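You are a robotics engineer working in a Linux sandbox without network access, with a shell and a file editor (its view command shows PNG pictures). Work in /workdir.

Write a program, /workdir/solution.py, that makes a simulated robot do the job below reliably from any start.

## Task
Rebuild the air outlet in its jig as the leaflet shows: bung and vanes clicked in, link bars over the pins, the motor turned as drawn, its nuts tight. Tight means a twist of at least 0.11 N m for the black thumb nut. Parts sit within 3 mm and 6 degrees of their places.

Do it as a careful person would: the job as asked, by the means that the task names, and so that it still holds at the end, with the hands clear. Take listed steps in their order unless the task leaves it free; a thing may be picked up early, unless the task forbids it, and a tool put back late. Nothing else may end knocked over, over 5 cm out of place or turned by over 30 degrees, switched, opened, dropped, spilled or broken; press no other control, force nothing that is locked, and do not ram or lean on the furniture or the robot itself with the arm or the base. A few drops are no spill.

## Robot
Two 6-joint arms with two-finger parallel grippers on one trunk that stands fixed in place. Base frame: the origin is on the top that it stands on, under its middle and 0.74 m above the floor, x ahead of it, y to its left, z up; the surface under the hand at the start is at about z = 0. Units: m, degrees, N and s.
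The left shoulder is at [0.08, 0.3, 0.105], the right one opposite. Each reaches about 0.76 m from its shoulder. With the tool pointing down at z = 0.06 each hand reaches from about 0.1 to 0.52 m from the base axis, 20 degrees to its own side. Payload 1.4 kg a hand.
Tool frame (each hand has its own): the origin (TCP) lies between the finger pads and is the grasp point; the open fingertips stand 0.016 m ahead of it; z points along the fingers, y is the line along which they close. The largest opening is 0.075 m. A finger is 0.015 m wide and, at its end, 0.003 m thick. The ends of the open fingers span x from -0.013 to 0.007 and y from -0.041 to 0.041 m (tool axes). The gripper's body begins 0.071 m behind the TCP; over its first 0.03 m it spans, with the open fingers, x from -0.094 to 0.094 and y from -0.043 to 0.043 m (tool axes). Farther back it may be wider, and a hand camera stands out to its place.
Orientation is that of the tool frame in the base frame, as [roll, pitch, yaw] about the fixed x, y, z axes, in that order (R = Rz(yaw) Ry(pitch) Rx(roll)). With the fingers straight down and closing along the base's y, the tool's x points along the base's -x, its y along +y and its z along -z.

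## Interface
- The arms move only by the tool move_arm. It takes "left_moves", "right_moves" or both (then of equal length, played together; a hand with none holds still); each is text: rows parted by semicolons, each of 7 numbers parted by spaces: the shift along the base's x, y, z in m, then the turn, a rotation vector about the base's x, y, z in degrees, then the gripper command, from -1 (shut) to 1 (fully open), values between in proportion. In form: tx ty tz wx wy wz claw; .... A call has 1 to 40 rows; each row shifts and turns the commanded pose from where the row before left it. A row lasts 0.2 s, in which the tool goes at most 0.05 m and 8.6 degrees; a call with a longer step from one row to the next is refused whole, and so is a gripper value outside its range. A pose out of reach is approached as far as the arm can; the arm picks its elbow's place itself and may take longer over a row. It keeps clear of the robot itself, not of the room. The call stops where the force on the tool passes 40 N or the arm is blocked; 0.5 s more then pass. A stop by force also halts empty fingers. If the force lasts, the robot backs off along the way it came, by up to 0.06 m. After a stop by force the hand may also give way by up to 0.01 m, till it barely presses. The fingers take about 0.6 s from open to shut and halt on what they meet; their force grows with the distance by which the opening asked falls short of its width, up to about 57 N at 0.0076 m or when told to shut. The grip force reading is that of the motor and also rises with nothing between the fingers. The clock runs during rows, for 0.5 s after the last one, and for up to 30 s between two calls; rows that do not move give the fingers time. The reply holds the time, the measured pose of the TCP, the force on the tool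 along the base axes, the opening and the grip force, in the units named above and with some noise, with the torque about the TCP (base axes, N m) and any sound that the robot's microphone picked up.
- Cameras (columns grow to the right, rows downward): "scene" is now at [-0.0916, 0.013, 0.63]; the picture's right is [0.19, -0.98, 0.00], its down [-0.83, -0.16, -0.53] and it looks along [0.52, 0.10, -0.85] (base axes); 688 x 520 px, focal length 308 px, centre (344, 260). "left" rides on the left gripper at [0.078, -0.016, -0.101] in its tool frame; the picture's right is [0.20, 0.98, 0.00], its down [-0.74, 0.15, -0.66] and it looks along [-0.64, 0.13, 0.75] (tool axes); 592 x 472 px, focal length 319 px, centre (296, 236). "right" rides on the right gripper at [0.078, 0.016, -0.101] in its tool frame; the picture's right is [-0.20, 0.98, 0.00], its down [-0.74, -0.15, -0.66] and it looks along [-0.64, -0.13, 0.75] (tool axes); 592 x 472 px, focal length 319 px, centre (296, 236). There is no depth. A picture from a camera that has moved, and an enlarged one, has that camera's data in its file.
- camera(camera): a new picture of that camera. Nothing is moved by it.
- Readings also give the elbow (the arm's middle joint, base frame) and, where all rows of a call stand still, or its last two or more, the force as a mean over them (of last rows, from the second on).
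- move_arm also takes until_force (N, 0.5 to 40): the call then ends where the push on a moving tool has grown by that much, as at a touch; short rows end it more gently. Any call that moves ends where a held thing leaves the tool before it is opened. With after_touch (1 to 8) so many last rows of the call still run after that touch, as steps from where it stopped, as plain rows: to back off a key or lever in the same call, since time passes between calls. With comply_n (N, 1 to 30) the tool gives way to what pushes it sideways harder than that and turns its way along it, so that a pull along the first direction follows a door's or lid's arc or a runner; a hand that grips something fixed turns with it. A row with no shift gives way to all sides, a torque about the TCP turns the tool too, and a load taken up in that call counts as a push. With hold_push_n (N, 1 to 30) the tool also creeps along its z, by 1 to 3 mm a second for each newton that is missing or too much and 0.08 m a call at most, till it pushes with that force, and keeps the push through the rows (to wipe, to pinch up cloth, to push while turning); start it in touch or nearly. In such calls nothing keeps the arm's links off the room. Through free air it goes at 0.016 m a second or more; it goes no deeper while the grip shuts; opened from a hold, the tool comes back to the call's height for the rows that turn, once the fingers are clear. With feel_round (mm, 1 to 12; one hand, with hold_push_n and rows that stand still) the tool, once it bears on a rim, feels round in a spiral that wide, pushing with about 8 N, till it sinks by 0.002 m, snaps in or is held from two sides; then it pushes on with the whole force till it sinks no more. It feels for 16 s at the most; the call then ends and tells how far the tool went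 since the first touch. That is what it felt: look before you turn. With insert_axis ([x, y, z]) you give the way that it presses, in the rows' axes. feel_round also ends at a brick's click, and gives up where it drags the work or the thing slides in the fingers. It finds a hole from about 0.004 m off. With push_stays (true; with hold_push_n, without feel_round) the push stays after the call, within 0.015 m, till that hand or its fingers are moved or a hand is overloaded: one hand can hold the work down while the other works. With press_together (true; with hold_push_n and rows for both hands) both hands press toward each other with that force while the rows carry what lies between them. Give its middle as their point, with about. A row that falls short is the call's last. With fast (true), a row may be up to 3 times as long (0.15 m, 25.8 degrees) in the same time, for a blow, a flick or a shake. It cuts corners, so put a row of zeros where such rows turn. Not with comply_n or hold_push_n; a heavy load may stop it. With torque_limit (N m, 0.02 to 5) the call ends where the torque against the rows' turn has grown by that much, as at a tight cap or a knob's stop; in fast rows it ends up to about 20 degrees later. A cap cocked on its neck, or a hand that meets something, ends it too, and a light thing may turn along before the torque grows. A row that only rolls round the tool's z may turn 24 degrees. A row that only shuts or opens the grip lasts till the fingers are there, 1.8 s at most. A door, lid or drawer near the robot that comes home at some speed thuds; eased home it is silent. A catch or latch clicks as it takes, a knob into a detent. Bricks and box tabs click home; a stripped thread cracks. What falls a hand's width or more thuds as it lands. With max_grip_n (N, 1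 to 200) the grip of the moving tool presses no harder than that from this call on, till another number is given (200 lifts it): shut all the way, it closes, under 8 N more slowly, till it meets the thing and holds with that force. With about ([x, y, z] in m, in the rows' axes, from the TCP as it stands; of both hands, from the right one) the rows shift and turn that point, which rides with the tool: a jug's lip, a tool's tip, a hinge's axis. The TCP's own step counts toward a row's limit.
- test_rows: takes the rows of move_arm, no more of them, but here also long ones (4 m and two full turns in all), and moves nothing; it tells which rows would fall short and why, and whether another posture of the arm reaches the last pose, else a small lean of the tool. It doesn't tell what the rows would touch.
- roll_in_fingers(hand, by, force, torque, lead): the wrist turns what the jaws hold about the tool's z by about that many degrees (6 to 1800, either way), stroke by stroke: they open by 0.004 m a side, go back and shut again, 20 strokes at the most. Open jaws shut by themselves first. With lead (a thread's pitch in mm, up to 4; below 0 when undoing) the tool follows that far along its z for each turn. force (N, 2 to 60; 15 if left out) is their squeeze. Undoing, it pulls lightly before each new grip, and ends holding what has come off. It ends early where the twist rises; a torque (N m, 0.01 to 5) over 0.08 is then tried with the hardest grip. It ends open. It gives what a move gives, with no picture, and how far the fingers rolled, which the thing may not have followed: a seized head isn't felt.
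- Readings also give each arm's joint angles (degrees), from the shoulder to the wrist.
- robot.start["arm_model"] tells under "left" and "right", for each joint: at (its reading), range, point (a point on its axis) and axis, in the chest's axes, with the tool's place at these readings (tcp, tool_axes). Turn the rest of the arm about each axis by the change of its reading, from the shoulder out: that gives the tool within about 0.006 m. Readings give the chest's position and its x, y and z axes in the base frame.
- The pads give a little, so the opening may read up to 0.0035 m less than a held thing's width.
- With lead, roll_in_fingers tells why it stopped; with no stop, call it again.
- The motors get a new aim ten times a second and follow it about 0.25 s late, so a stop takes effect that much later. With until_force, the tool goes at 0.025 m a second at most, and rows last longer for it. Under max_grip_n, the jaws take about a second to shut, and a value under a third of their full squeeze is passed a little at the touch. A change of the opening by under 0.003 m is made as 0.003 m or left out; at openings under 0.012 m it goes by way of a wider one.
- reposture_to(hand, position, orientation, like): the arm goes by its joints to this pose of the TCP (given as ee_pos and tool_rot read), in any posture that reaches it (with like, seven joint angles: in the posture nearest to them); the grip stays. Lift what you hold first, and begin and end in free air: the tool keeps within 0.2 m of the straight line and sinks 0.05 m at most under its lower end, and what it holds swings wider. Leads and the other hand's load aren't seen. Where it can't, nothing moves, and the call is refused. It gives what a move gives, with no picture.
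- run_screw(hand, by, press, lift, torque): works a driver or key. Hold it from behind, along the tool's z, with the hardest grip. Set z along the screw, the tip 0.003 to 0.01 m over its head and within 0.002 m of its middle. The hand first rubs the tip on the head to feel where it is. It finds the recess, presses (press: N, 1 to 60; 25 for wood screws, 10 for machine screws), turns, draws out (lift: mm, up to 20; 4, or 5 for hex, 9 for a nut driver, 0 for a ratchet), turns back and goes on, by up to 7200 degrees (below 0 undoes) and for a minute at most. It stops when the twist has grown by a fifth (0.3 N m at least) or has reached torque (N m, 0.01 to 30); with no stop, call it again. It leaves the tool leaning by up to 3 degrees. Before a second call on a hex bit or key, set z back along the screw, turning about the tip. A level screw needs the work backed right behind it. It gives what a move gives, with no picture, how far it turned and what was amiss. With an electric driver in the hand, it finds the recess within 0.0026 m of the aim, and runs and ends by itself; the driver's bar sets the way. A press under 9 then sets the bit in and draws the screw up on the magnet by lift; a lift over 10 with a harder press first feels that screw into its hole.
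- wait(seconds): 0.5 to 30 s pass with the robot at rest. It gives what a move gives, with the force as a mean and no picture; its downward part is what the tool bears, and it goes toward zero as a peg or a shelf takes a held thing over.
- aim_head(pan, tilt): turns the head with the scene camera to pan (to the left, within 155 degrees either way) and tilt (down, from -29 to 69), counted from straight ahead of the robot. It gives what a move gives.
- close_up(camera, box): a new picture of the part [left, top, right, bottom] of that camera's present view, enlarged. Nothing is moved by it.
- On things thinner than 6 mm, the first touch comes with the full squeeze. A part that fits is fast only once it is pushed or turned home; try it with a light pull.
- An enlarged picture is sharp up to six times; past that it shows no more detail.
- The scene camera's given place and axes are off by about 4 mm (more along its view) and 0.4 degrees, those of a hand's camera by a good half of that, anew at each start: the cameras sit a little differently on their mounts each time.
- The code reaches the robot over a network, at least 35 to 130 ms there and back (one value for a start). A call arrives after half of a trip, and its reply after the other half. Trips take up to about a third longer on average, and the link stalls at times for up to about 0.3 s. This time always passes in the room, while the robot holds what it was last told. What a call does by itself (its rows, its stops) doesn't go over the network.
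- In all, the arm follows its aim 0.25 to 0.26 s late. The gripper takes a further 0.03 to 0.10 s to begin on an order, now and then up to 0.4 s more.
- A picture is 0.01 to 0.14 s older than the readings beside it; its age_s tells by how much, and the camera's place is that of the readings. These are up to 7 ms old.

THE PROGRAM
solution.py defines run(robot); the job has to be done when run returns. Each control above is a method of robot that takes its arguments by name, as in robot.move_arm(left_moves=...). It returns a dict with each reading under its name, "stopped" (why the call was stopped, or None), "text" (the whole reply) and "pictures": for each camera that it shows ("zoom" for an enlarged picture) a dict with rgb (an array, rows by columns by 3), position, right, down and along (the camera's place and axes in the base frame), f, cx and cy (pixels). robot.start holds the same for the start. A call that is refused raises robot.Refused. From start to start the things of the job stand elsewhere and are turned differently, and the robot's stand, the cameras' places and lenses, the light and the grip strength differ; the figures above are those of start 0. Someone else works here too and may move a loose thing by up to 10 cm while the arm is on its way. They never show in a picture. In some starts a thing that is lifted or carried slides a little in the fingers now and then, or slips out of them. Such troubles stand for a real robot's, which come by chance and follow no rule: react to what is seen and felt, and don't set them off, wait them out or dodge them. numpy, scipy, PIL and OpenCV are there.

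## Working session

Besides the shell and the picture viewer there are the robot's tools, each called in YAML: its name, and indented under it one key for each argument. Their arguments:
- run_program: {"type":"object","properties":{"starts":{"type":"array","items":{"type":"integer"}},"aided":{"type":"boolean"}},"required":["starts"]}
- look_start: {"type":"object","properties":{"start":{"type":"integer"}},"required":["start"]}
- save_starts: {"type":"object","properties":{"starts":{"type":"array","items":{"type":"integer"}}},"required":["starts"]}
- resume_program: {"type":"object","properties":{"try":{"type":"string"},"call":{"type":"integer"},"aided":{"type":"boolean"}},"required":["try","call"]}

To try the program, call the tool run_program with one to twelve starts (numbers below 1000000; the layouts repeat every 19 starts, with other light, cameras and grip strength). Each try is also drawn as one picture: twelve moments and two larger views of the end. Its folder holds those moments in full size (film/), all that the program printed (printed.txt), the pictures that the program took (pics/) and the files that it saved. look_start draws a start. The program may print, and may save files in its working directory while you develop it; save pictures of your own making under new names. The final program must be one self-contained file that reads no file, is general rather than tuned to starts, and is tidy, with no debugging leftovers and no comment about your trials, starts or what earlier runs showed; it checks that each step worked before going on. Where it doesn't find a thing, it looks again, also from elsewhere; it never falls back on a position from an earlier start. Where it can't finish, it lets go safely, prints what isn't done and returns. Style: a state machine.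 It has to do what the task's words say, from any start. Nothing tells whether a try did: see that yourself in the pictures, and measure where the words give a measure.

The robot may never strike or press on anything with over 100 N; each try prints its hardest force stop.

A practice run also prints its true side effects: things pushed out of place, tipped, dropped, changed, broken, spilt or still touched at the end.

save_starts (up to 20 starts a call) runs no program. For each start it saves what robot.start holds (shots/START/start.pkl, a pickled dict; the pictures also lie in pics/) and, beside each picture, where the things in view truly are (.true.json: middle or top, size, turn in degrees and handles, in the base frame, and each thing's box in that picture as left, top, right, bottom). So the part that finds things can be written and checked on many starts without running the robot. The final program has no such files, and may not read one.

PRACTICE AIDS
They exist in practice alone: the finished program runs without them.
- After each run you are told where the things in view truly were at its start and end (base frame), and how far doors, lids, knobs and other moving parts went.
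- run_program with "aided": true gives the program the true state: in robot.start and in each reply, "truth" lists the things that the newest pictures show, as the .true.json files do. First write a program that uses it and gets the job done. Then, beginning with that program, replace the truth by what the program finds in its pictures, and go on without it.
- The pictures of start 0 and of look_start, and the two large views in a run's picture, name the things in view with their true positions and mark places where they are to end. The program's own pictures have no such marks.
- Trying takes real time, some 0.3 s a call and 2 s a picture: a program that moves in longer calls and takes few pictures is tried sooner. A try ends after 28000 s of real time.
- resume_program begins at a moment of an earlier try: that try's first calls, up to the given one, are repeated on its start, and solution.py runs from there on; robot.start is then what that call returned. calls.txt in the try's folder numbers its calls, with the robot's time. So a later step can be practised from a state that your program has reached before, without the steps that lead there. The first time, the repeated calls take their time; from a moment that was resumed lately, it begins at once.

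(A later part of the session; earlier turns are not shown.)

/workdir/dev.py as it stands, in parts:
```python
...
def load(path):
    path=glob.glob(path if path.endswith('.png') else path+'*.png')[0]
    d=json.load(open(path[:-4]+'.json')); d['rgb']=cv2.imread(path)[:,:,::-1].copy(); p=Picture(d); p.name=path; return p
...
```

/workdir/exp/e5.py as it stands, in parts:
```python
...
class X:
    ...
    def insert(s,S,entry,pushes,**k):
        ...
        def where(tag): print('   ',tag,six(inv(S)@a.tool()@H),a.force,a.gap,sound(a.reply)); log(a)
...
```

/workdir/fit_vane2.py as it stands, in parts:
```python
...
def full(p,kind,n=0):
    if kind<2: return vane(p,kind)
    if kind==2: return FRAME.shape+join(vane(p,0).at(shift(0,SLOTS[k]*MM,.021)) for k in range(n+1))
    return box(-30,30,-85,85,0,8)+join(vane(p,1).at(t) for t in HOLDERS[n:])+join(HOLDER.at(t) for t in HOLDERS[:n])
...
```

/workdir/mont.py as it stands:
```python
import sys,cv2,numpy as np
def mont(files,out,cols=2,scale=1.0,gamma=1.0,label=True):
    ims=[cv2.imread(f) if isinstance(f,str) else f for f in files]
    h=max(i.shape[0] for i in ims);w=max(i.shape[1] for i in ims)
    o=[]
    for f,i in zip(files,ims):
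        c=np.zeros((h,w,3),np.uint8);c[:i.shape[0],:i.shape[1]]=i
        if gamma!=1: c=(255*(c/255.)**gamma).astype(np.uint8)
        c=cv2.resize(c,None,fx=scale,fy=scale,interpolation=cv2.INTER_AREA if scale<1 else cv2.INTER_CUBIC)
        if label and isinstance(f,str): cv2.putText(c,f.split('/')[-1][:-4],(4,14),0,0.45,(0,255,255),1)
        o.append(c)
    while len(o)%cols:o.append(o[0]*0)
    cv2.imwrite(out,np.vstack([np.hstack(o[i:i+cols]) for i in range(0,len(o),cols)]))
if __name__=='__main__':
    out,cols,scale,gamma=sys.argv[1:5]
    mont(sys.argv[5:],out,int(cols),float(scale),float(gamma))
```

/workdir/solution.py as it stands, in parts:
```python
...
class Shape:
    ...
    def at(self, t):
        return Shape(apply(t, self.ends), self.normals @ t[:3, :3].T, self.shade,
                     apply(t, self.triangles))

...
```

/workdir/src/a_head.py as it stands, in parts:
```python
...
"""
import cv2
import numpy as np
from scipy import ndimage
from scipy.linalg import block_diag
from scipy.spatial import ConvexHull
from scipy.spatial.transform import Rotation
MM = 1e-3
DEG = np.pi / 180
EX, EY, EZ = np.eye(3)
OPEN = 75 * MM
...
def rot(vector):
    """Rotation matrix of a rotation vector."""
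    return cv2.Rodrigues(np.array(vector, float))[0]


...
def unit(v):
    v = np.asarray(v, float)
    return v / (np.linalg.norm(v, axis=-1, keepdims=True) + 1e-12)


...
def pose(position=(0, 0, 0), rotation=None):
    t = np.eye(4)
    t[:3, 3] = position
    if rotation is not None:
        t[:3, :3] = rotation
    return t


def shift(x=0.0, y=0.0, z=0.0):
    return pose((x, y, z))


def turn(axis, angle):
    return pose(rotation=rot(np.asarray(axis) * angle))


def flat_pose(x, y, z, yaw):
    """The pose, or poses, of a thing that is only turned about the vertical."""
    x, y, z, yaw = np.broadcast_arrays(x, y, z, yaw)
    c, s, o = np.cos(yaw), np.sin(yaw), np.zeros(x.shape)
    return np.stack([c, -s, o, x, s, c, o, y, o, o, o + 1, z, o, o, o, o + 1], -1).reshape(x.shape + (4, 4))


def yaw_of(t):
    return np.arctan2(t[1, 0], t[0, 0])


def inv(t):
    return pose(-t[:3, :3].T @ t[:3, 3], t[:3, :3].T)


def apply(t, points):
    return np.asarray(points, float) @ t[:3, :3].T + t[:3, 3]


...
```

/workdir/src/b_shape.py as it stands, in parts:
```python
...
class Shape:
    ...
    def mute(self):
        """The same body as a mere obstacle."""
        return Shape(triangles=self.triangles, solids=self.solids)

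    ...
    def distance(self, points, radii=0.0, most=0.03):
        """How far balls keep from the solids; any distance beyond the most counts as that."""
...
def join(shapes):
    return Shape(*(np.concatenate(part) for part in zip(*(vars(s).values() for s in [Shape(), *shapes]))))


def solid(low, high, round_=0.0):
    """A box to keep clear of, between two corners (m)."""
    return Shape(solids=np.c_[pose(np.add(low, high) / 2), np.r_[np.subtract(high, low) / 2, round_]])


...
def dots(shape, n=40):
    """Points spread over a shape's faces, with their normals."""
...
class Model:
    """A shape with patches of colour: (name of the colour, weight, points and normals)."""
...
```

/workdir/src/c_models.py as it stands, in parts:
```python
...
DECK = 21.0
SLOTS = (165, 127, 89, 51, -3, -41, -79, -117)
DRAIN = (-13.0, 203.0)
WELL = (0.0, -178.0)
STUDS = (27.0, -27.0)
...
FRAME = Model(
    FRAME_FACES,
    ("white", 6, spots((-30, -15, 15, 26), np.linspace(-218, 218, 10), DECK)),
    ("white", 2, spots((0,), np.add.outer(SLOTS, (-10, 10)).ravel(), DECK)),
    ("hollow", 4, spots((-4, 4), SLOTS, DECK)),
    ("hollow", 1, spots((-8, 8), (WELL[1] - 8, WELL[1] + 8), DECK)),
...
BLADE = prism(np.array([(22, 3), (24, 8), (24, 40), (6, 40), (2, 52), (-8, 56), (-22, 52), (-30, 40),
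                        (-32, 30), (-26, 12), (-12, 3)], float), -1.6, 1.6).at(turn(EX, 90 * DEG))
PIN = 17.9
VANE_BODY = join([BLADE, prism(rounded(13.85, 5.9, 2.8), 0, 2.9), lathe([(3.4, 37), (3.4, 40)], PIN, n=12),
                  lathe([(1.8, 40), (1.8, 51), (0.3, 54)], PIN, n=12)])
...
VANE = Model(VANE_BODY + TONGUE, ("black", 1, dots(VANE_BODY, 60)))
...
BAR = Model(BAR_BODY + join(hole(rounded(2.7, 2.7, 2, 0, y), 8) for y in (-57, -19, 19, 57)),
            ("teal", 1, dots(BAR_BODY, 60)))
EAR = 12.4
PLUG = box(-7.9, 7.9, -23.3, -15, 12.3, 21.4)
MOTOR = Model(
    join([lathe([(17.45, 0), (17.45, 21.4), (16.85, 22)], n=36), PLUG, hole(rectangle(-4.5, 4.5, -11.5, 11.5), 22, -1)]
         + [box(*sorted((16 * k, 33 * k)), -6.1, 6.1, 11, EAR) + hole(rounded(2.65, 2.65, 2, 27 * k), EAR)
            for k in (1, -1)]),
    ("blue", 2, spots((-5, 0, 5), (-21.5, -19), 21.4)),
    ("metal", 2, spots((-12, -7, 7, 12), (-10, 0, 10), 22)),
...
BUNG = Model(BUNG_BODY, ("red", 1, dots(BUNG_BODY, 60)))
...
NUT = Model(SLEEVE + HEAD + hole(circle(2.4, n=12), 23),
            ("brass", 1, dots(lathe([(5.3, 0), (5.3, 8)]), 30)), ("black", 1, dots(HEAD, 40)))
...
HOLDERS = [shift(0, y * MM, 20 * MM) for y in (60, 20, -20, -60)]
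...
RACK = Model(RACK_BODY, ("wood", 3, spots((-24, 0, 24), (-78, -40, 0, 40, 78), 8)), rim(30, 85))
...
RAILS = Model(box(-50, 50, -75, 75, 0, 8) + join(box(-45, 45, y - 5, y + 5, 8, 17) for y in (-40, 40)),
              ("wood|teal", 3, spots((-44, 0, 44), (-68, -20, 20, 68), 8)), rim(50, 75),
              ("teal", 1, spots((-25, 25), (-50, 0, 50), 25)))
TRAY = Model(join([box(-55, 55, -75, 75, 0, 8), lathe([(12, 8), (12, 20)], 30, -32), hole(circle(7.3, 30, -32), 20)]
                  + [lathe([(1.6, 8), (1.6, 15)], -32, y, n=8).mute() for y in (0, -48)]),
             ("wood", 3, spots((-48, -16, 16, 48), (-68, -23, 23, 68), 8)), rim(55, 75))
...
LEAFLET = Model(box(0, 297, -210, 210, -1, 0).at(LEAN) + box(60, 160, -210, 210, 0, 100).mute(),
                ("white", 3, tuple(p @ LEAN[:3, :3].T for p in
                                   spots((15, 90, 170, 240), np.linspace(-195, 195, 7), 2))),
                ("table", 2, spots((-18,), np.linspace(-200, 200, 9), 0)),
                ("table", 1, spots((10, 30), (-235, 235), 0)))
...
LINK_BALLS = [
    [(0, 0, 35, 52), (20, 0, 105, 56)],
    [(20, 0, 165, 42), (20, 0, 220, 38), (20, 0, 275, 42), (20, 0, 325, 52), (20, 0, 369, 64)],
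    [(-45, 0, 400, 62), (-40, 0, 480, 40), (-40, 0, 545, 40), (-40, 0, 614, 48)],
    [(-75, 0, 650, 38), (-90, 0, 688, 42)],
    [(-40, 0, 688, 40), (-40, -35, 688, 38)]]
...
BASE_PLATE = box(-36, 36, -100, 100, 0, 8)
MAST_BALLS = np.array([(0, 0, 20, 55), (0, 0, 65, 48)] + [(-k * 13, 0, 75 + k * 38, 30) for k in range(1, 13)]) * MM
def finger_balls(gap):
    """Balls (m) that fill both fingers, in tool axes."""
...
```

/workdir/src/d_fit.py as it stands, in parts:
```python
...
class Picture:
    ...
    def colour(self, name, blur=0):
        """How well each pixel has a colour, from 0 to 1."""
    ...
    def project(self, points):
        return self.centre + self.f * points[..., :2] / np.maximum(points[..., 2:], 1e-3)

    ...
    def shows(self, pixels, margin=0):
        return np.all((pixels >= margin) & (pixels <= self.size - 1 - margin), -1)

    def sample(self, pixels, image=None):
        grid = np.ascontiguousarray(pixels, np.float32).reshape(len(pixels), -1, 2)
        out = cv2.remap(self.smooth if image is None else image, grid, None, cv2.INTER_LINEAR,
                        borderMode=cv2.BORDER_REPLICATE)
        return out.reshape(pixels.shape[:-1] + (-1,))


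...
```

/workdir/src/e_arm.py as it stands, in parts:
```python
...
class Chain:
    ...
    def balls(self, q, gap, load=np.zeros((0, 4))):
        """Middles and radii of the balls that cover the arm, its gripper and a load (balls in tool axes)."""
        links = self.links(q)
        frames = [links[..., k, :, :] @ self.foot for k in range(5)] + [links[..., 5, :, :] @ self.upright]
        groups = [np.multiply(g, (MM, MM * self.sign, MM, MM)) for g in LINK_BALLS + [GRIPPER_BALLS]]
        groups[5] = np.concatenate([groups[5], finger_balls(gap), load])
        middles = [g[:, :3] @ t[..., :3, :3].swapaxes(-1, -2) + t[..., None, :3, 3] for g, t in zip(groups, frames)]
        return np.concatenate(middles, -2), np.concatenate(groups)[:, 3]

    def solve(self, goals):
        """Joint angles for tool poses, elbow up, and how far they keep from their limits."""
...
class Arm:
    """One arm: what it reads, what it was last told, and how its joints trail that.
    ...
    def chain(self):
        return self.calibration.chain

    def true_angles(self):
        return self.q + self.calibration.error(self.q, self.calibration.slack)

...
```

View /workdir/tmp/m.png

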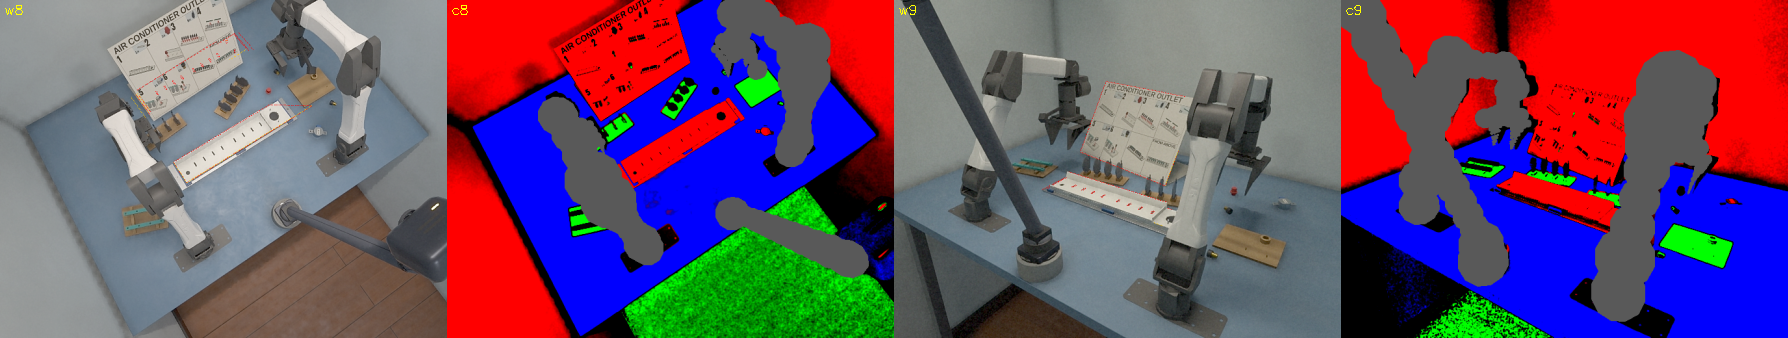

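```bash
cd /workdir; cat > src/f_kinds.py <<'E'

# ----------------------------------------------------- kinds of things, ways to hold them

def hand(point, yaw=0.0, tilt=0.0):
    """A tool pose that points down, but for a tilt ahead about the line along which it closes."""
    return pose(point, rot(EZ * yaw) @ rot(-EY * tilt) @ np.diag([-1.0, 1.0, -1.0]))


class Grasp:
    """The pads meet at a point of the part, some depth ahead of the TCP (mm, degrees)."""

    def __init__(self, point, depth, yaw, tilt, width, cost, roll=0, flat=True):
        self.point, self.depth, self.width, self.cost = np.multiply(point, MM), depth * MM, width * MM, cost
        self.pose = pose(self.point) @ turn(EX, roll * DEG) @ hand((0, 0, 0), yaw * DEG, tilt * DEG) @ shift(z=-self.depth)
        self.opening = np.clip(self.width + 18 * MM, 34 * MM, OPEN)
        self.flat = flat

    def spares(self, shape):
        """Whether the shut fingers keep off a shape of the part."""
        balls = finger_balls(self.width)
        return shape.distance(apply(self.pose, balls[:, :3]), balls[:, 3]).min() > 1 * MM


class Kind:
    """What is known beforehand of a kind of thing.

    downs: the ways in which it can lie, the usual one first.  turns: how many turns about
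    its z look alike.  entry: how far over its seat it first meets the work.
    """

    def __init__(self, name, model, count, downs=(-EZ,), turns=1, grasps=(), entry=0.0, clicks=False):
        self.name, self.model, self.count, self.clicks = name, model, count, clicks
        self.grasps, self.entry = list(grasps), entry * MM
        self.symmetries = flat_pose(0, 0, 0, np.arange(turns) * 2 * np.pi / turns)
        corners = model.shape.triangles.reshape(-1, 3)
        self.corners = corners[ConvexHull(corners).vertices]
        self.dots = np.r_[dots(model.shape, 50)[0], self.corners[::len(self.corners) // 16 + 1]]
        self.middle = (corners.min(0) + corners.max(0)) / 2
        self.rests = []
        for down in unit(downs):
            axis = EY if abs(down[2]) > 0.99 else unit(np.cross(down, -EZ))
            rest = turn(axis, np.arccos(-down[2]))
            self.rests.append(shift(*-apply(rest, self.middle)[:2], -apply(rest, self.corners)[:, 2].min()) @ rest)


TILTS = np.arange(-135, 136, 7.5)
FRAMES = Kind("frame", FRAME, 1)
LEAFLETS = Kind("leaflet", LEAFLET, 1)
RACKS = Kind("vane board", Model(RACK.shape + join(VANE_BODY.at(t) for t in HOLDERS), *RACK.patches,
                                 ("black", 2, dots(join(BLADE.at(t) for t in HOLDERS), 60))), 2)
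RAIL_BOARDS = Kind("link board", RAILS, 1)
TRAYS = Kind("motor board", TRAY, 1)
BUNGS = Kind("bung", BUNG, 1, (-EZ, (-4, 0, 1), (-2, 0, -1), EZ), 24,
             [Grasp((0, 0, 21), 11, 0, t, 16, abs(t - 7.5) / 30, flat=False) for t in TILTS[::2]], 10.6, True)
VANES = Kind("vane", VANE, 8, ((0, 14, 1), (0, -14, 1)), 1,
             [Grasp((-4, 0, 39), 7, yaw, t, 3.2, abs(t - 12) / 25 + yaw / 180)
              for yaw in (0, 180) for t in range(-20, 51, 5)], 10.4, True)
BARS = Kind("link bar", BAR, 2, (-EZ,), 2,
            [Grasp((0, y, 5.5 + abs(t) / 25), 12, -90, t, 12, abs(t - 5) / 30 + abs(y - 3) / 25)
             for y in (3, -35, 41) for t in range(-25, 46, 10)], 14)
MOTORS = Kind("motor", MOTOR, 1, (-EZ, EZ), 1,
              filter(lambda grasp: grasp.spares(PLUG),
                     [Grasp((0, 0, 19.5), 11, yaw + k, t, 35, abs(t) / 30, flat=False)
                      for yaw in (45, 135, 225, 315) for k in (-7, 0, 7) for t in range(-30, 46, 7)]), 14.2)
NUTS = Kind("nut", NUT, 2, (-EX, EZ, -EZ), 24,
            [Grasp((0, 0, 18.5), 11, 0, t, 18, abs(t + 45) / 90, flat=False) for t in TILTS]
            + [Grasp((0, 0, 11.5), 11, 0, t, 23, 2, 90) for t in (0,)], 12.8)
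BOARD_KINDS = (RACKS, RAIL_BOARDS, TRAYS)
PART_KINDS = (BUNGS, VANES, BARS, MOTORS, NUTS)

# The leaflet's steps, in their order: what goes where in the frame's axes.
LEAFLET_STEPS = (
    [("drain bung", BUNGS, shift(*np.r_[DRAIN, DECK - 10.6] * MM))]
    + [("vane %d" % (k + 1), VANES, shift(0, y * MM, DECK * MM)) for k, y in enumerate(SLOTS)]
    + [("link bar %d" % (k + 1), BARS, shift(PIN * MM, np.mean(SLOTS[4 * k:4 * k + 4]) * MM, (DECK + 40) * MM))
       for k in (0, 1)]
    + [("motor", MOTORS, shift(*np.r_[WELL, DECK - 11] * MM))]
    + [("nut %d" % (k + 1), NUTS, shift(x * MM, WELL[1] * MM, (DECK + EAR - 11) * MM)) for k, x in enumerate(STUDS)])
E
cat > src/g_world.py <<'E'

# ------------------------------------------------------------------------ the world

class Thing:
    """Something on the table.  A vane still on its board knows that board and its holder."""

    def __init__(self, kind, placed, board=None):
        self.kind, self.pose, self.board = kind, placed, board
        self.holder = board and inv(board.pose) @ placed
        self.fitted = False

    @property
    def middle(self):
        return apply(self.pose, self.kind.middle)

    def shape(self):
        return (RACK if self.kind is RACKS else self.kind.model).shape.at(self.pose)


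class World:
    """The things found so far, and a map of the table in cells."""

    CELL = 0.02
    XS, YS = np.arange(0.02, 0.85, CELL), np.arange(-0.96, 0.97, CELL)
    CELLS = np.stack([*np.meshgrid(XS, YS, indexing="ij"), np.zeros((len(XS), len(YS)))], -1)
    LEVELS = np.array([0, 5, 8, 17, DECK]) * MM

    def __init__(self):
        self.things = []
        self.table, self.bare = np.zeros((2,) + self.CELLS.shape[:2], bool)
        self.interest = np.ones(self.table.shape)

    def all(self, *kinds):
        return [thing for thing in self.things if thing.kind in kinds]

    def missing(self, kind):
        return len(self.all(kind)) < kind.count

    @property
    def frame(self):
        return self.all(FRAMES)[0].pose

    def shapes(self, without=()):
        return join(thing.shape().mute() for thing in self.things if thing not in without)

    def add(self, kind, placed):
        thing = Thing(kind, placed)
        self.things.append(thing)
        if kind is RACKS:
            gone = [other for other in self.all(VANES) if other.board not in self.things + [None]]
            for vane in gone or [Thing(VANES, placed @ holder, thing) for holder in HOLDERS]:
                vane.board, vane.pose = thing, placed @ vane.holder
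                self.things += [] if gone else [vane]
        return thing

    def move(self, thing, placed):
        """Moves a thing, and with a vane the board that it stands on."""
        if thing.board:
            thing, placed = thing.board, placed @ inv(thing.holder)
        thing.pose = placed
        for other in self.things:
            if other.board is thing:
                other.pose = placed @ other.holder

    def settle(self, kind, placed, eye=None):
        """Moves a pose along the line of sight, or up or down, till it rests on what is under it."""
        if len(kind.symmetries) > 2:
            placed = placed @ turn(EZ, np.arctan2(placed[2, 1], placed[2, 0]))
        for rest in kind.rests:
            up = placed[:3, :3] @ rest[2, :3]
            if up[2] > np.cos(6 * DEG):
                middle = apply(placed, kind.middle)
                placed = pose(middle, rot(np.cross(up, EZ))) @ pose(-middle) @ placed
        way = EZ if eye is None else apply(placed, kind.middle) - eye
        low = apply(placed, kind.corners)[:, 2].min()
        ground = self.shapes(self.all(*PART_KINDS, LEAFLETS))
        for height in sorted(self.LEVELS, key=lambda z: abs(z - low)) if kind.grasps else [0]:
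            moved = pose(way * (height - low) / way[2]) @ placed
            gap = ground.distance(apply(moved, kind.dots)).min()
            if not kind.grasps or (gap > -2 * MM and (height == 0 or gap < 2 * MM)):
                return moved
        return placed

    def walls(self):
        """How far the table is known to reach: ahead, to the right and to the left."""
        xs, ys = (values[self.table.sum(axis) >= 5] for axis, values in ((1, self.XS), (0, self.YS)))
        return xs.max(initial=0.66), ys.min(initial=-0.46), ys.max(initial=0.46)

    def inside(self, points, margin=0.0):
        far, right, left = self.walls()
        x, y = points[..., 0], points[..., 1]
        return (x > 0.02 + margin) & (x < far - margin) & (y > right + margin) & (y < left - margin)

    def note_table(self, picture):
        """Notes which cells a picture shows, and which of them as bare table."""
        seen = apply(inv(picture.pose), self.CELLS)
        pixels = picture.project(seen)
        shown = picture.shows(pixels, 3) & (picture.sample(pixels, picture.covered)[..., 0] == 0)
        shown &= np.linalg.norm(seen, axis=2) < picture.f / 250
        table = shown & (picture.sample(pixels, picture.colour("table", 1))[..., 0] > 0.7)
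        self.table |= table
        self.bare = np.where(shown, table, self.bare)
        self.interest *= 1 - 0.9 * shown * sharpness(seen, picture.f)

    def free_spots(self, without):
        """Middles of bare patches of the table, with the room round each."""
        points = self.CELLS + (0, 0, 0.004)
        gone = without.shape().distance(points) < 0.015
        room = np.minimum(ndimage.distance_transform_edt(np.pad(self.bare | gone, 1))[1:-1, 1:-1] * self.CELL,
                          self.shapes([without]).distance(points, most=0.12))
        return self.CELLS[room > 0.055], room[room > 0.055]


def sharpness(seen, f):
    """How well a camera makes out small things at some points in its axes, from 0 to 1."""
    return np.minimum(1, (f / 850 / np.linalg.norm(seen, axis=-1)) ** 3)


class Space:
    """The room that one arm has among the things, the walls and the rest of the robot."""

    MARGIN = 0.018

    def __init__(self, world, arm, other, without=()):
        self.arm, self.chain = arm, arm.chain
        far, right, left = world.walls()
        middles, radii = other.chain.balls(other.true_angles(), other.gap)
        balls = np.r_[np.c_[middles, radii][radii > 0.012], [(*other.tool()[:3, 3], 0.05)], MAST_BALLS]
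        self.solids = join([world.shapes(without), solid((far + 0.02, -2, 0), (2, 2, 2)),
                            solid((-2, -2, 0), (2, right, 2)), solid((-2, left, 0), (2, 2, 2))]
                           + [BASE_PLATE.at(a.chain.foot) for a in (arm, other)]
                           + [solid(ball[:3] - ball[3], ball[:3] + ball[3], ball[3]) for ball in balls])

    def clearance(self, q, gap, load=np.zeros((0, 4)), floor=0.0):
        """How far postures keep from everything; the farther from the fingertips, the more is allowed for."""
        middles, radii = self.chain.balls(q, gap, load)
        trunk, moving = sum(map(len, LINK_BALLS[:2])), sum(map(len, LINK_BALLS))
        own = np.linalg.norm(middles[..., moving:, None, :] - middles[..., None, :trunk, :], axis=-1)
        own = (own - radii[moving:, None] - radii[:trunk]).min((-1, -2))
        middles, radii = middles[..., 3:, :], radii[3:] + np.minimum(0.35 * radii[3:] - 0.5 * MM, 6 * MM)
        return np.min([self.solids.distance(middles, radii).min(-1), (middles[..., 2] - radii).min(-1) - floor, own], 0)

    def rate(self, tools, openings, widths, rise):
        """The cost of working at tool poses, to be left backward when empty and upward when loaded."""
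        stages = np.array([tools, tools @ shift(z=-0.03), shift(z=rise) @ tools, standoff(tools)])
        q, room = self.chain.solve(stages)
        room = room.min(0)
        ok = room > 3 * DEG
        cost = np.full(ok.shape, np.inf)
        openings, widths = (np.broadcast_to(x, ok.shape)[ok] for x in (openings, widths))
        clear = np.full(ok.sum(), 0.03)
        for stage, gap in ((0, openings), (0, widths), (1, openings), (2, widths)):
            left = clear > 0
            clear[left] = np.minimum(clear[left], self.clearance(q[stage][ok][left], gap[left]))
        reach = np.linalg.norm(tools[ok][:, :2, 3] - self.chain.points[0, :2], axis=1)
        cost[ok] = np.where(clear > 0, np.maximum(0, 1 - clear / (4 * MM)) + np.maximum(0, 1 - room[ok] / (15 * DEG))
                            + 5 * np.maximum(0, reach - 0.35), np.inf)
        return cost

    def raised(self, q):
        """Postures over a given one, the higher ones tipped up as far as need be."""
        tool, jacobian = self.chain.jacobian(q)
        goals = [[pose(tool[:3, 3] + (0, 0, up), rot(-tip * DEG * jacobian[3:, 1]) @ tool[:3, :3])
                  for tip in (0, 8, 16, 25, 35, 50)] for up in (0.025, 0.05, 0.08, 0.11, 0.15)]
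        found, room = self.chain.solve(np.array(goals))
        return [row[ok][0] for row, ok in zip(found, room > 4 * DEG) if ok.any()]

    def route(self, goal, gap, load):
        """Postures through which the arm gets to a goal, well clear of everything, or None."""
        floor = 0.03 if len(load) else 0.07
        ends = np.array([self.arm.true_angles(), goal])
        tips = self.chain.tool(ends)[:, :3, 3]
        random = np.random.default_rng(0)
        draws = ends[0] + random.choice([0, 0.5, 1], (150, 1)) * (ends[1] - ends[0])
        draws += random.normal((0, -12, 0, -5, 0, 0), (12, 12, 15, 12, 8, 15), draws.shape) * DEG
        draws = np.clip(draws, *(self.chain.range + (0.1, -0.1)).T)
        draws = draws[(draws[:, 2] > 35 * DEG) & (self.clearance(draws, gap, load, floor) > self.MARGIN)]
        nodes = np.array([*ends, *self.raised(ends[0]), *self.raised(ends[1]), *draws[:50]])
        lengths = np.linalg.norm((nodes[:, None] - nodes) * (1, 1.2, 1, 0.6, 0.5, 0.3), axis=2) + 0.05

        def free(a, b, share):
            qs = np.linspace(a, b, int(np.abs(b - a).max() / (2 * DEG)) + 3)
            away = np.linalg.norm(self.chain.tool(qs)[:, None, :3, 3] - tips, axis=2)
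            for height, start, slope in ((floor, above, 0.6), (-1, beside, 0.3)):
                need = np.minimum(self.MARGIN, (start - 2 * MM + slope * away).min(1))
                if np.any(self.clearance(qs, gap, load, height) < np.where(need > 0, share * need, need)):
                    return False
            return True

        above, beside = self.clearance(ends, gap, load, floor), self.clearance(ends, gap, load, -1)
        for share in (1, 0.3):
            graph, known = lengths.copy(), set()
            for _ in range(250):
                before = dijkstra(graph, indices=1, return_predecessors=True)[1]
                if before[0] < 0:
                    break
                way = [0]
                while way[-1] != 1:
                    way.append(before[way[-1]])
                for a, b in zip(way, way[1:]):
                    if (a, b) not in known and not free(nodes[a], nodes[b], share):
                        graph[a, b] = graph[b, a] = 0
                        break
                    known.add((a, b))
                else:
                    return nodes[way]
        return None


def standoff(tools):
    """From where a part is first looked at before it is taken."""
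    return shift(z=0.022) @ tools @ shift(z=-0.025)


class Move:
    """One carry: which arm takes a part how, and where it puts it."""

    def __init__(self, arm, grasp, taken, put, final, cost):
        self.arm, self.grasp, self.taken, self.put, self.final, self.cost = arm, grasp, taken, put, final, cost


def plan_move(world, spaces, thing, seat, hold=None):
    """The first carry of the cheapest way to bring a part to its seat, or None.

    Where no grasp suits both places, the part is set down on the way, once or more.
    A part in the hand goes on as it is held; with no seat it is only set down.
    """
    kind = thing.kind
    ways = [(space, grasp) for space in spaces for grasp in kind.grasps]
    poses, openings, widths, own = (np.array([getattr(g, k) for g in kind.grasps])
                                    for k in ("pose", "opening", "width", "cost"))

    def rate(places, rise):
        """For each place and way: the cost, and the turn of the part that gives it."""
        tools = places[:, None, None] @ kind.symmetries[:, None] @ poses
        costs = [space.rate(tools, openings, widths, rise) + own / 2 for space in spaces]
        if hold:
            space = next(space for space in spaces if space.arm is hold.arm)
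            costs.append(space.rate(places[:, None, None] @ kind.symmetries[:, None] @ inv(hold.pose),
                                    hold.grasp.opening, hold.grasp.width, rise))
        costs = np.concatenate(costs, 2)
        return costs.min(1), costs.argmin(1)

    (start,), (start_turn,) = rate(thing.pose[None], 0.02)
    if hold:
        ways.append((None, hold.grasp))
        start = np.r_[np.full(len(ways) - 1, np.inf), 0]
    places = (thing.pose if seat is None else seat)[None]
    costs, turns = rate(places, kind.entry + 0.012)
    ahead = np.array([np.inf if seat is None else 0])
    if np.isfinite(start).any() and (start + costs[0]).min() + ahead[0] > 5:
        spots, spot_costs = relay_places(world, thing)
        for batch in spots:
            more = rate(batch, 0.02)
            places, costs, turns = np.r_[places, batch], np.r_[costs, more[0]], np.r_[turns, more[1]]
        spot_costs = np.r_[0, spot_costs] + 2.5
        ahead = np.r_[ahead, spot_costs[1:] + (50 if hold else np.inf)]
        for _ in range(3):
            holding = (costs + ahead[:, None]).min(0)
            holding[len(spaces) * len(poses):] = np.inf
            ahead[1:] = np.minimum(ahead, spot_costs + (costs + holding).min(1))[1:]
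    total = start + costs + ahead[:, None]
    place, way = np.unravel_index(total.argmin(), total.shape)
    if not np.isfinite(total.min()):
        return None
    space, grasp = ways[way]
    return Move(space.arm if space else hold.arm, grasp, kind.symmetries[start_turn[way]],
                places[place] @ kind.symmetries[turns[place, way]], place == 0, total.min())


def relay_places(world, thing):
    """Poses in which a part may be set down on bare table, spot by spot, and their costs."""
    kind = thing.kind
    points, room = world.free_spots(thing)
    merit = np.minimum(room, 0.1) - 0.15 * np.abs(np.hypot(points[:, 0] - 0.06, abs(points[:, 1]) - 0.3) - 0.28)
    merit -= 0.05 * np.abs(points[:, 1])
    others = world.shapes([thing])
    batches, costs = [], []
    while len(points) and len(batches) < 8:
        best = merit.argmax()
        yaws = np.arange(0, 360, 30) * DEG
        found = [(flat_pose(*points[best], yaw) @ rest, 0.7 * k - 10 * merit[best] + 1)
                 for k, rest in enumerate(kind.rests)
                 for yaw in (yaws[:-(-12 // len(kind.symmetries))] if abs(rest[2, 2]) > 0.99 else yaws)]
        found = [(t, cost) for t, cost in found if others.distance(apply(t, kind.dots)).min() > 0.02]
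        if found:
            batches.append(np.array([t for t, _ in found]))
            costs += [cost for _, cost in found]
        keep = np.linalg.norm(points - points[best], axis=1) > 0.09
        points, merit = points[keep], merit[keep]
    return batches, np.array(costs)
E
python3 - <<'E'
s=open('/workdir/src/a_head.py').read()
s=s.replace("import cv2\n","from enum import Enum, auto\n\nimport cv2\n").replace("from scipy.spatial import ConvexHull","from scipy.sparse.csgraph import dijkstra\nfrom scipy.spatial import ConvexHull")
open('/workdir/src/a_head.py','w').write(s)
s=open('/workdir/src/e_arm.py').read()
s=s.replace('''        groups[5] = np.concatenate([groups[5], finger_balls(gap), load])
        middles = [g[:, :3] @ t[..., :3, :3].swapaxes(-1, -2) + t[..., None, :3, 3] for g, t in zip(groups, frames)]
''','''        groups += [FINGER_BALLS, load]
        middles = [g[:, :3] @ t[..., :3, :3].swapaxes(-1, -2) + t[..., None, :3, 3]
                   for g, t in zip(groups, frames + frames[-1:] * 2)]
        middles[6] += np.multiply.outer(gap, np.sign(FINGER_BALLS[:, 1:2]) / 2) * frames[5][..., None, :3, 1]
''')
open('/workdir/src/e_arm.py','w').write(s)
s=open('/workdir/src/c_models.py').read()
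s+="\n\nFINGER_BALLS = finger_balls(0)\n"
open('/workdir/src/c_models.py','w').write(s)
s=open('/workdir/src/f_kinds.py').read()
s=s.replace("""            + [Grasp((0, 0, 11.5), 11, 0, t, 23, 2, 90) for t in (0,)], 12.8)""","""            + [Grasp((0, 0, 11.5), 11, 0, 0, 23, 2, roll) for roll in (90, -90)], 12.8)""")
open('/workdir/src/f_kinds.py','w').write(s)
E
cat > tmp/truth.py <<'E'
from dev import *
import re
def parse(line):
    return [(m[0].strip(),np.array(eval(m[1])),float(m[2])) for m in re.findall(r'([a-z ]+) middle (\[.*?\]), turned (\S+) degrees',line)]
def true_pose(name,c,yaw,tilt=0):
    c=np.array(c,float); y=yaw*DEG
    if name=='outlet frame': return FRAMES,flat_pose(c[0],c[1],0,y+np.pi/2)
    if name=='vane board': return RACKS,flat_pose(c[0],c[1],0,y+np.pi/2)
    if name=='link board': return RAIL_BOARDS,flat_pose(c[0],c[1],0,y+np.pi/2)
    if name=='motor board': return TRAYS,flat_pose(c[0],c[1],0,y+np.pi/2)
    if name=='link bar': return BARS,flat_pose(c[0],c[1],c[2]-.004,y+np.pi/2)
    if name=='drain bung': return BUNGS,flat_pose(c[0],c[1],c[2]-.013,0)
    if name=='swing motor': return MOTORS,flat_pose(c[0],c[1],c[2]-.011,y+np.pi/2)@shift(0,.003,0)
    if name=='black thumb nut': return NUTS,flat_pose(*c,y)@turn(EY,-90*DEG)@shift(0,0,-.0115)
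    if name=='air vane': return VANES,flat_pose(c[0],c[1],c[2]-.022,y+np.pi/2)@shift(.004,0,0)
    return None,None
Y0={0:55,1:-45,2:45,3:5,4:-195,5:105,6:5,7:5,8:5,9:5,10:105,11:-45,12:-95,13:-95,14:5,15:5,16:5,17:55,18:5}
X0={1:268,5:268,11:268,16:268}
LEAF={0:(567,-29,6),1:(503,91,0),2:(497,44,-1),3:(562,-99,-7),4:(560,-100,15),5:(493,143,-2),6:(529,-20,6),7:(538,-72,3),8:(559,-6,3),9:(558,143,-10),10:(558,186,-5),11:(487,-20,-2),12:(542,-151,6),13:(539,7,4),14:(543,-29,-6),15:(536,83,9),16:(500,100,9),17:(514,61,6),18:(561,-61,7)}
def true_world(n):
    th={}
    for f in glob.glob('/workdir/shots/%d/pics/*.true.json'%n):
        for t in json.load(open(f))['things']: th[(t['name'],tuple(t['centre']))]=t
    w=World(); y0=Y0[n]*MM; w.add(FRAMES,flat_pose(X0.get(n,318)*MM,y0,0,0)); w.add(LEAFLETS,flat_pose(LEAF[n][0]*MM,LEAF[n][1]*MM,0,LEAF[n][2]*DEG))
    vs=[];bs=[]
    for t in th.values():
        k,T=true_pose(t['name'],t['centre'],t['yaw'])
        if k is VANES: vs.append(T)
        elif k in (TRAYS,BUNGS,MOTORS,NUTS,BARS): w.add(k,T)
    while vs:
        g=[v for v in vs if abs(yaw_of(v)-yaw_of(vs[0]))<1e-3 and np.linalg.norm(v[:3,3]-vs[0][:3,3])<.13]; vs=[v for v in vs if not any(v is u for u in g)]
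        w.add(RACKS,flat_pose(*np.mean([v[:2,3] for v in g],0),0,yaw_of(g[0])))
    b=w.all(BARS)
    if b: w.add(RAIL_BOARDS,flat_pose(*np.mean([v.pose[:2,3] for v in b],0),0,yaw_of(b[0].pose)))
    C=w.CELLS; w.table=(C[...,0]<.79)&(C[...,1]<max(.49,y0+.6))&(C[...,1]>min(-.51,y0-.6)); w.bare=w.table&(np.hypot(C[...,0]-.04,abs(C[...,1])-.3)>.11)&(np.hypot(C[...,0],C[...,1])>.07)
    return w
class R:
    def __init__(s,n): s.start=pickle.load(open('/workdir/shots/%d/start.pkl'%n,'rb'))
E
cat > tmp/pl1.py <<'E'
import sys; sys.path.insert(0,'tmp')
from truth import *
import time
def desc(m,T):
    z=T[:3,2]; return '%s(%d,%d lean%d)'%(m.arm.side[0],*(T[:2,3]*1000),np.degrees(np.arccos(-z[2])))
for n in map(int,sys.argv[1:]):
    w=true_world(n); r=R(n); A=[Arm(r,h) for h in('left','right')]
    for a in A: a.q=np.radians([0,-25,95,70,90,0])
    out='%d:'%n; t0=time.time()
    for name,kind,seat in LEAFLET_STEPS:
        c=[t for t in w.all(kind) if not t.fitted]
        if not c: out+=' [no %s]'%name; continue
        th=max(c,key=lambda t:t.pose[1,3]); S=w.frame@seat; out+=' | '+name[0]+name[-1]
        for hop in range(4):
            m=plan_move(w,[Space(w,a,b,[th]) for a,b in (A,A[::-1])],th,S)
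            if m is None: out+=' FAIL'; break
            if kind is VANES: out+=' %s%d c%.1f'%(m.arm.side[0],np.degrees(np.arccos(-m.grasp.pose[2,2])),m.cost)
            else: out+=' %s>%s c%.1f'%(desc(m,th.pose@m.taken@m.grasp.pose),desc(m,m.put@m.grasp.pose)[1:],m.cost)
            th.board=None; th.pose=m.put
            if m.final: break
        th.board=None; th.pose=S; th.fitted=True
    print(out,'t%.1f'%(time.time()-t0))
E
python3 tmp/pl1.py 0 4 5 17
```

```text
0: | dg r(518,-319 lean45)>(302,250 lean45) c3.5 | v1 l10 c0.4 | v2 l10 c0.4 | v3 l10 c0.4 | v4 l14 c0.5 | v5 r14 c1.0 | v6 r14 c0.6 | v7 r10 c0.4 | v8 r10 c0.2 | l1 l(382,473 lean4)>(335,167 lean4) c0.2 | l2 l(427,453 lean14)>(335,1 lean14) c0.9 | mr r(365,-340 lean12)>(316,-121 lean12) c0.7 | n1 r(509,-109 lean7)>(160,-45 lean7) c6.1 r(160,-53 lean37)>(345,-131 lean52) c1.4 | n2 r(222,-186 lean37)>(282,-120 lean52) c0.6 t4.9
4: | dg r(520,-459 lean14)>(302,5 lean14) c1.1 | v1 l14 c0.8 | v2 l19 c1.3 | v3 r19 c1.0 | v4 r14 c0.8 | v5 r10 c0.2 | v6 r10 c0.1 | v7 r10 c0.1 | v8 r10 c0.1 | l1 l(227,216 lean14)>(335,-80 lean14) c1.6 | l2 r(262,178 lean25)>(335,-263 lean25) c2.2 | mr r(438,-700 lean33)>(314,-377 lean33) c2.7 | n1 r(237,-486 lean0)>(163,-146 lean0) c6.5 r(166,-151 lean37)>(342,-381 lean52) c2.2 | n2 r(81,-592 lean0)>(163,-146 lean0) c4.8 r(166,-151 lean37)>(283,-377 lean52) c0.6 t8.1
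5: | dg l(455,-134 lean45)>(251,301 lean45) c3.3 | v1 l10 c0.1 | v2 l10 c0.1 | v3 l10 c0.1 | v4 l10 c0.2 | v5 l14 c0.5 | v6 l19 c0.8 | v7 r14 c0.7 | v8 r10 c0.4 | l1 l(354,496 lean4)>(285,217 lean4) c0.1 | l2 l(307,480 lean4)>(285,49 lean4) c0.2 | mr r(452,-265 lean12)>(266,-71 lean12) c1.0 | n1 l(156,41 lean0)>(113,100 lean0) c5.0 r(106,100 lean37)>(299,-80 lean52) c1.8 | n2 l(104,-14 lean14)>(130,560 lean14) c5.8 l(126,560 lean37)>(232,-75 lean52) c1.3 t7.7
17: | dg r(544,-201 lean45)>(302,250 lean45) c3.5 | v1 l10 c0.1 | v2 l10 c0.1 | v3 l10 c0.1 | v4 l10 c0.2 | v5 r14 c1.1 | v6 r14 c0.7 | v7 r10 c0.4 | v8 r10 c0.2 | l1 l(198,465 lean4)>(335,167 lean4) c0.1 | l2 l(244,446 lean14)>(335,1 lean14) c0.6 | mr r(352,-219 lean12)>(319,-124 lean12) c0.7 | n1 FAIL | n2 r(311,-405 lean16)>(152,-44 lean7) c5.1 r(148,-46 lean37)>(282,-120 lean52) c0.6 t4.8
```

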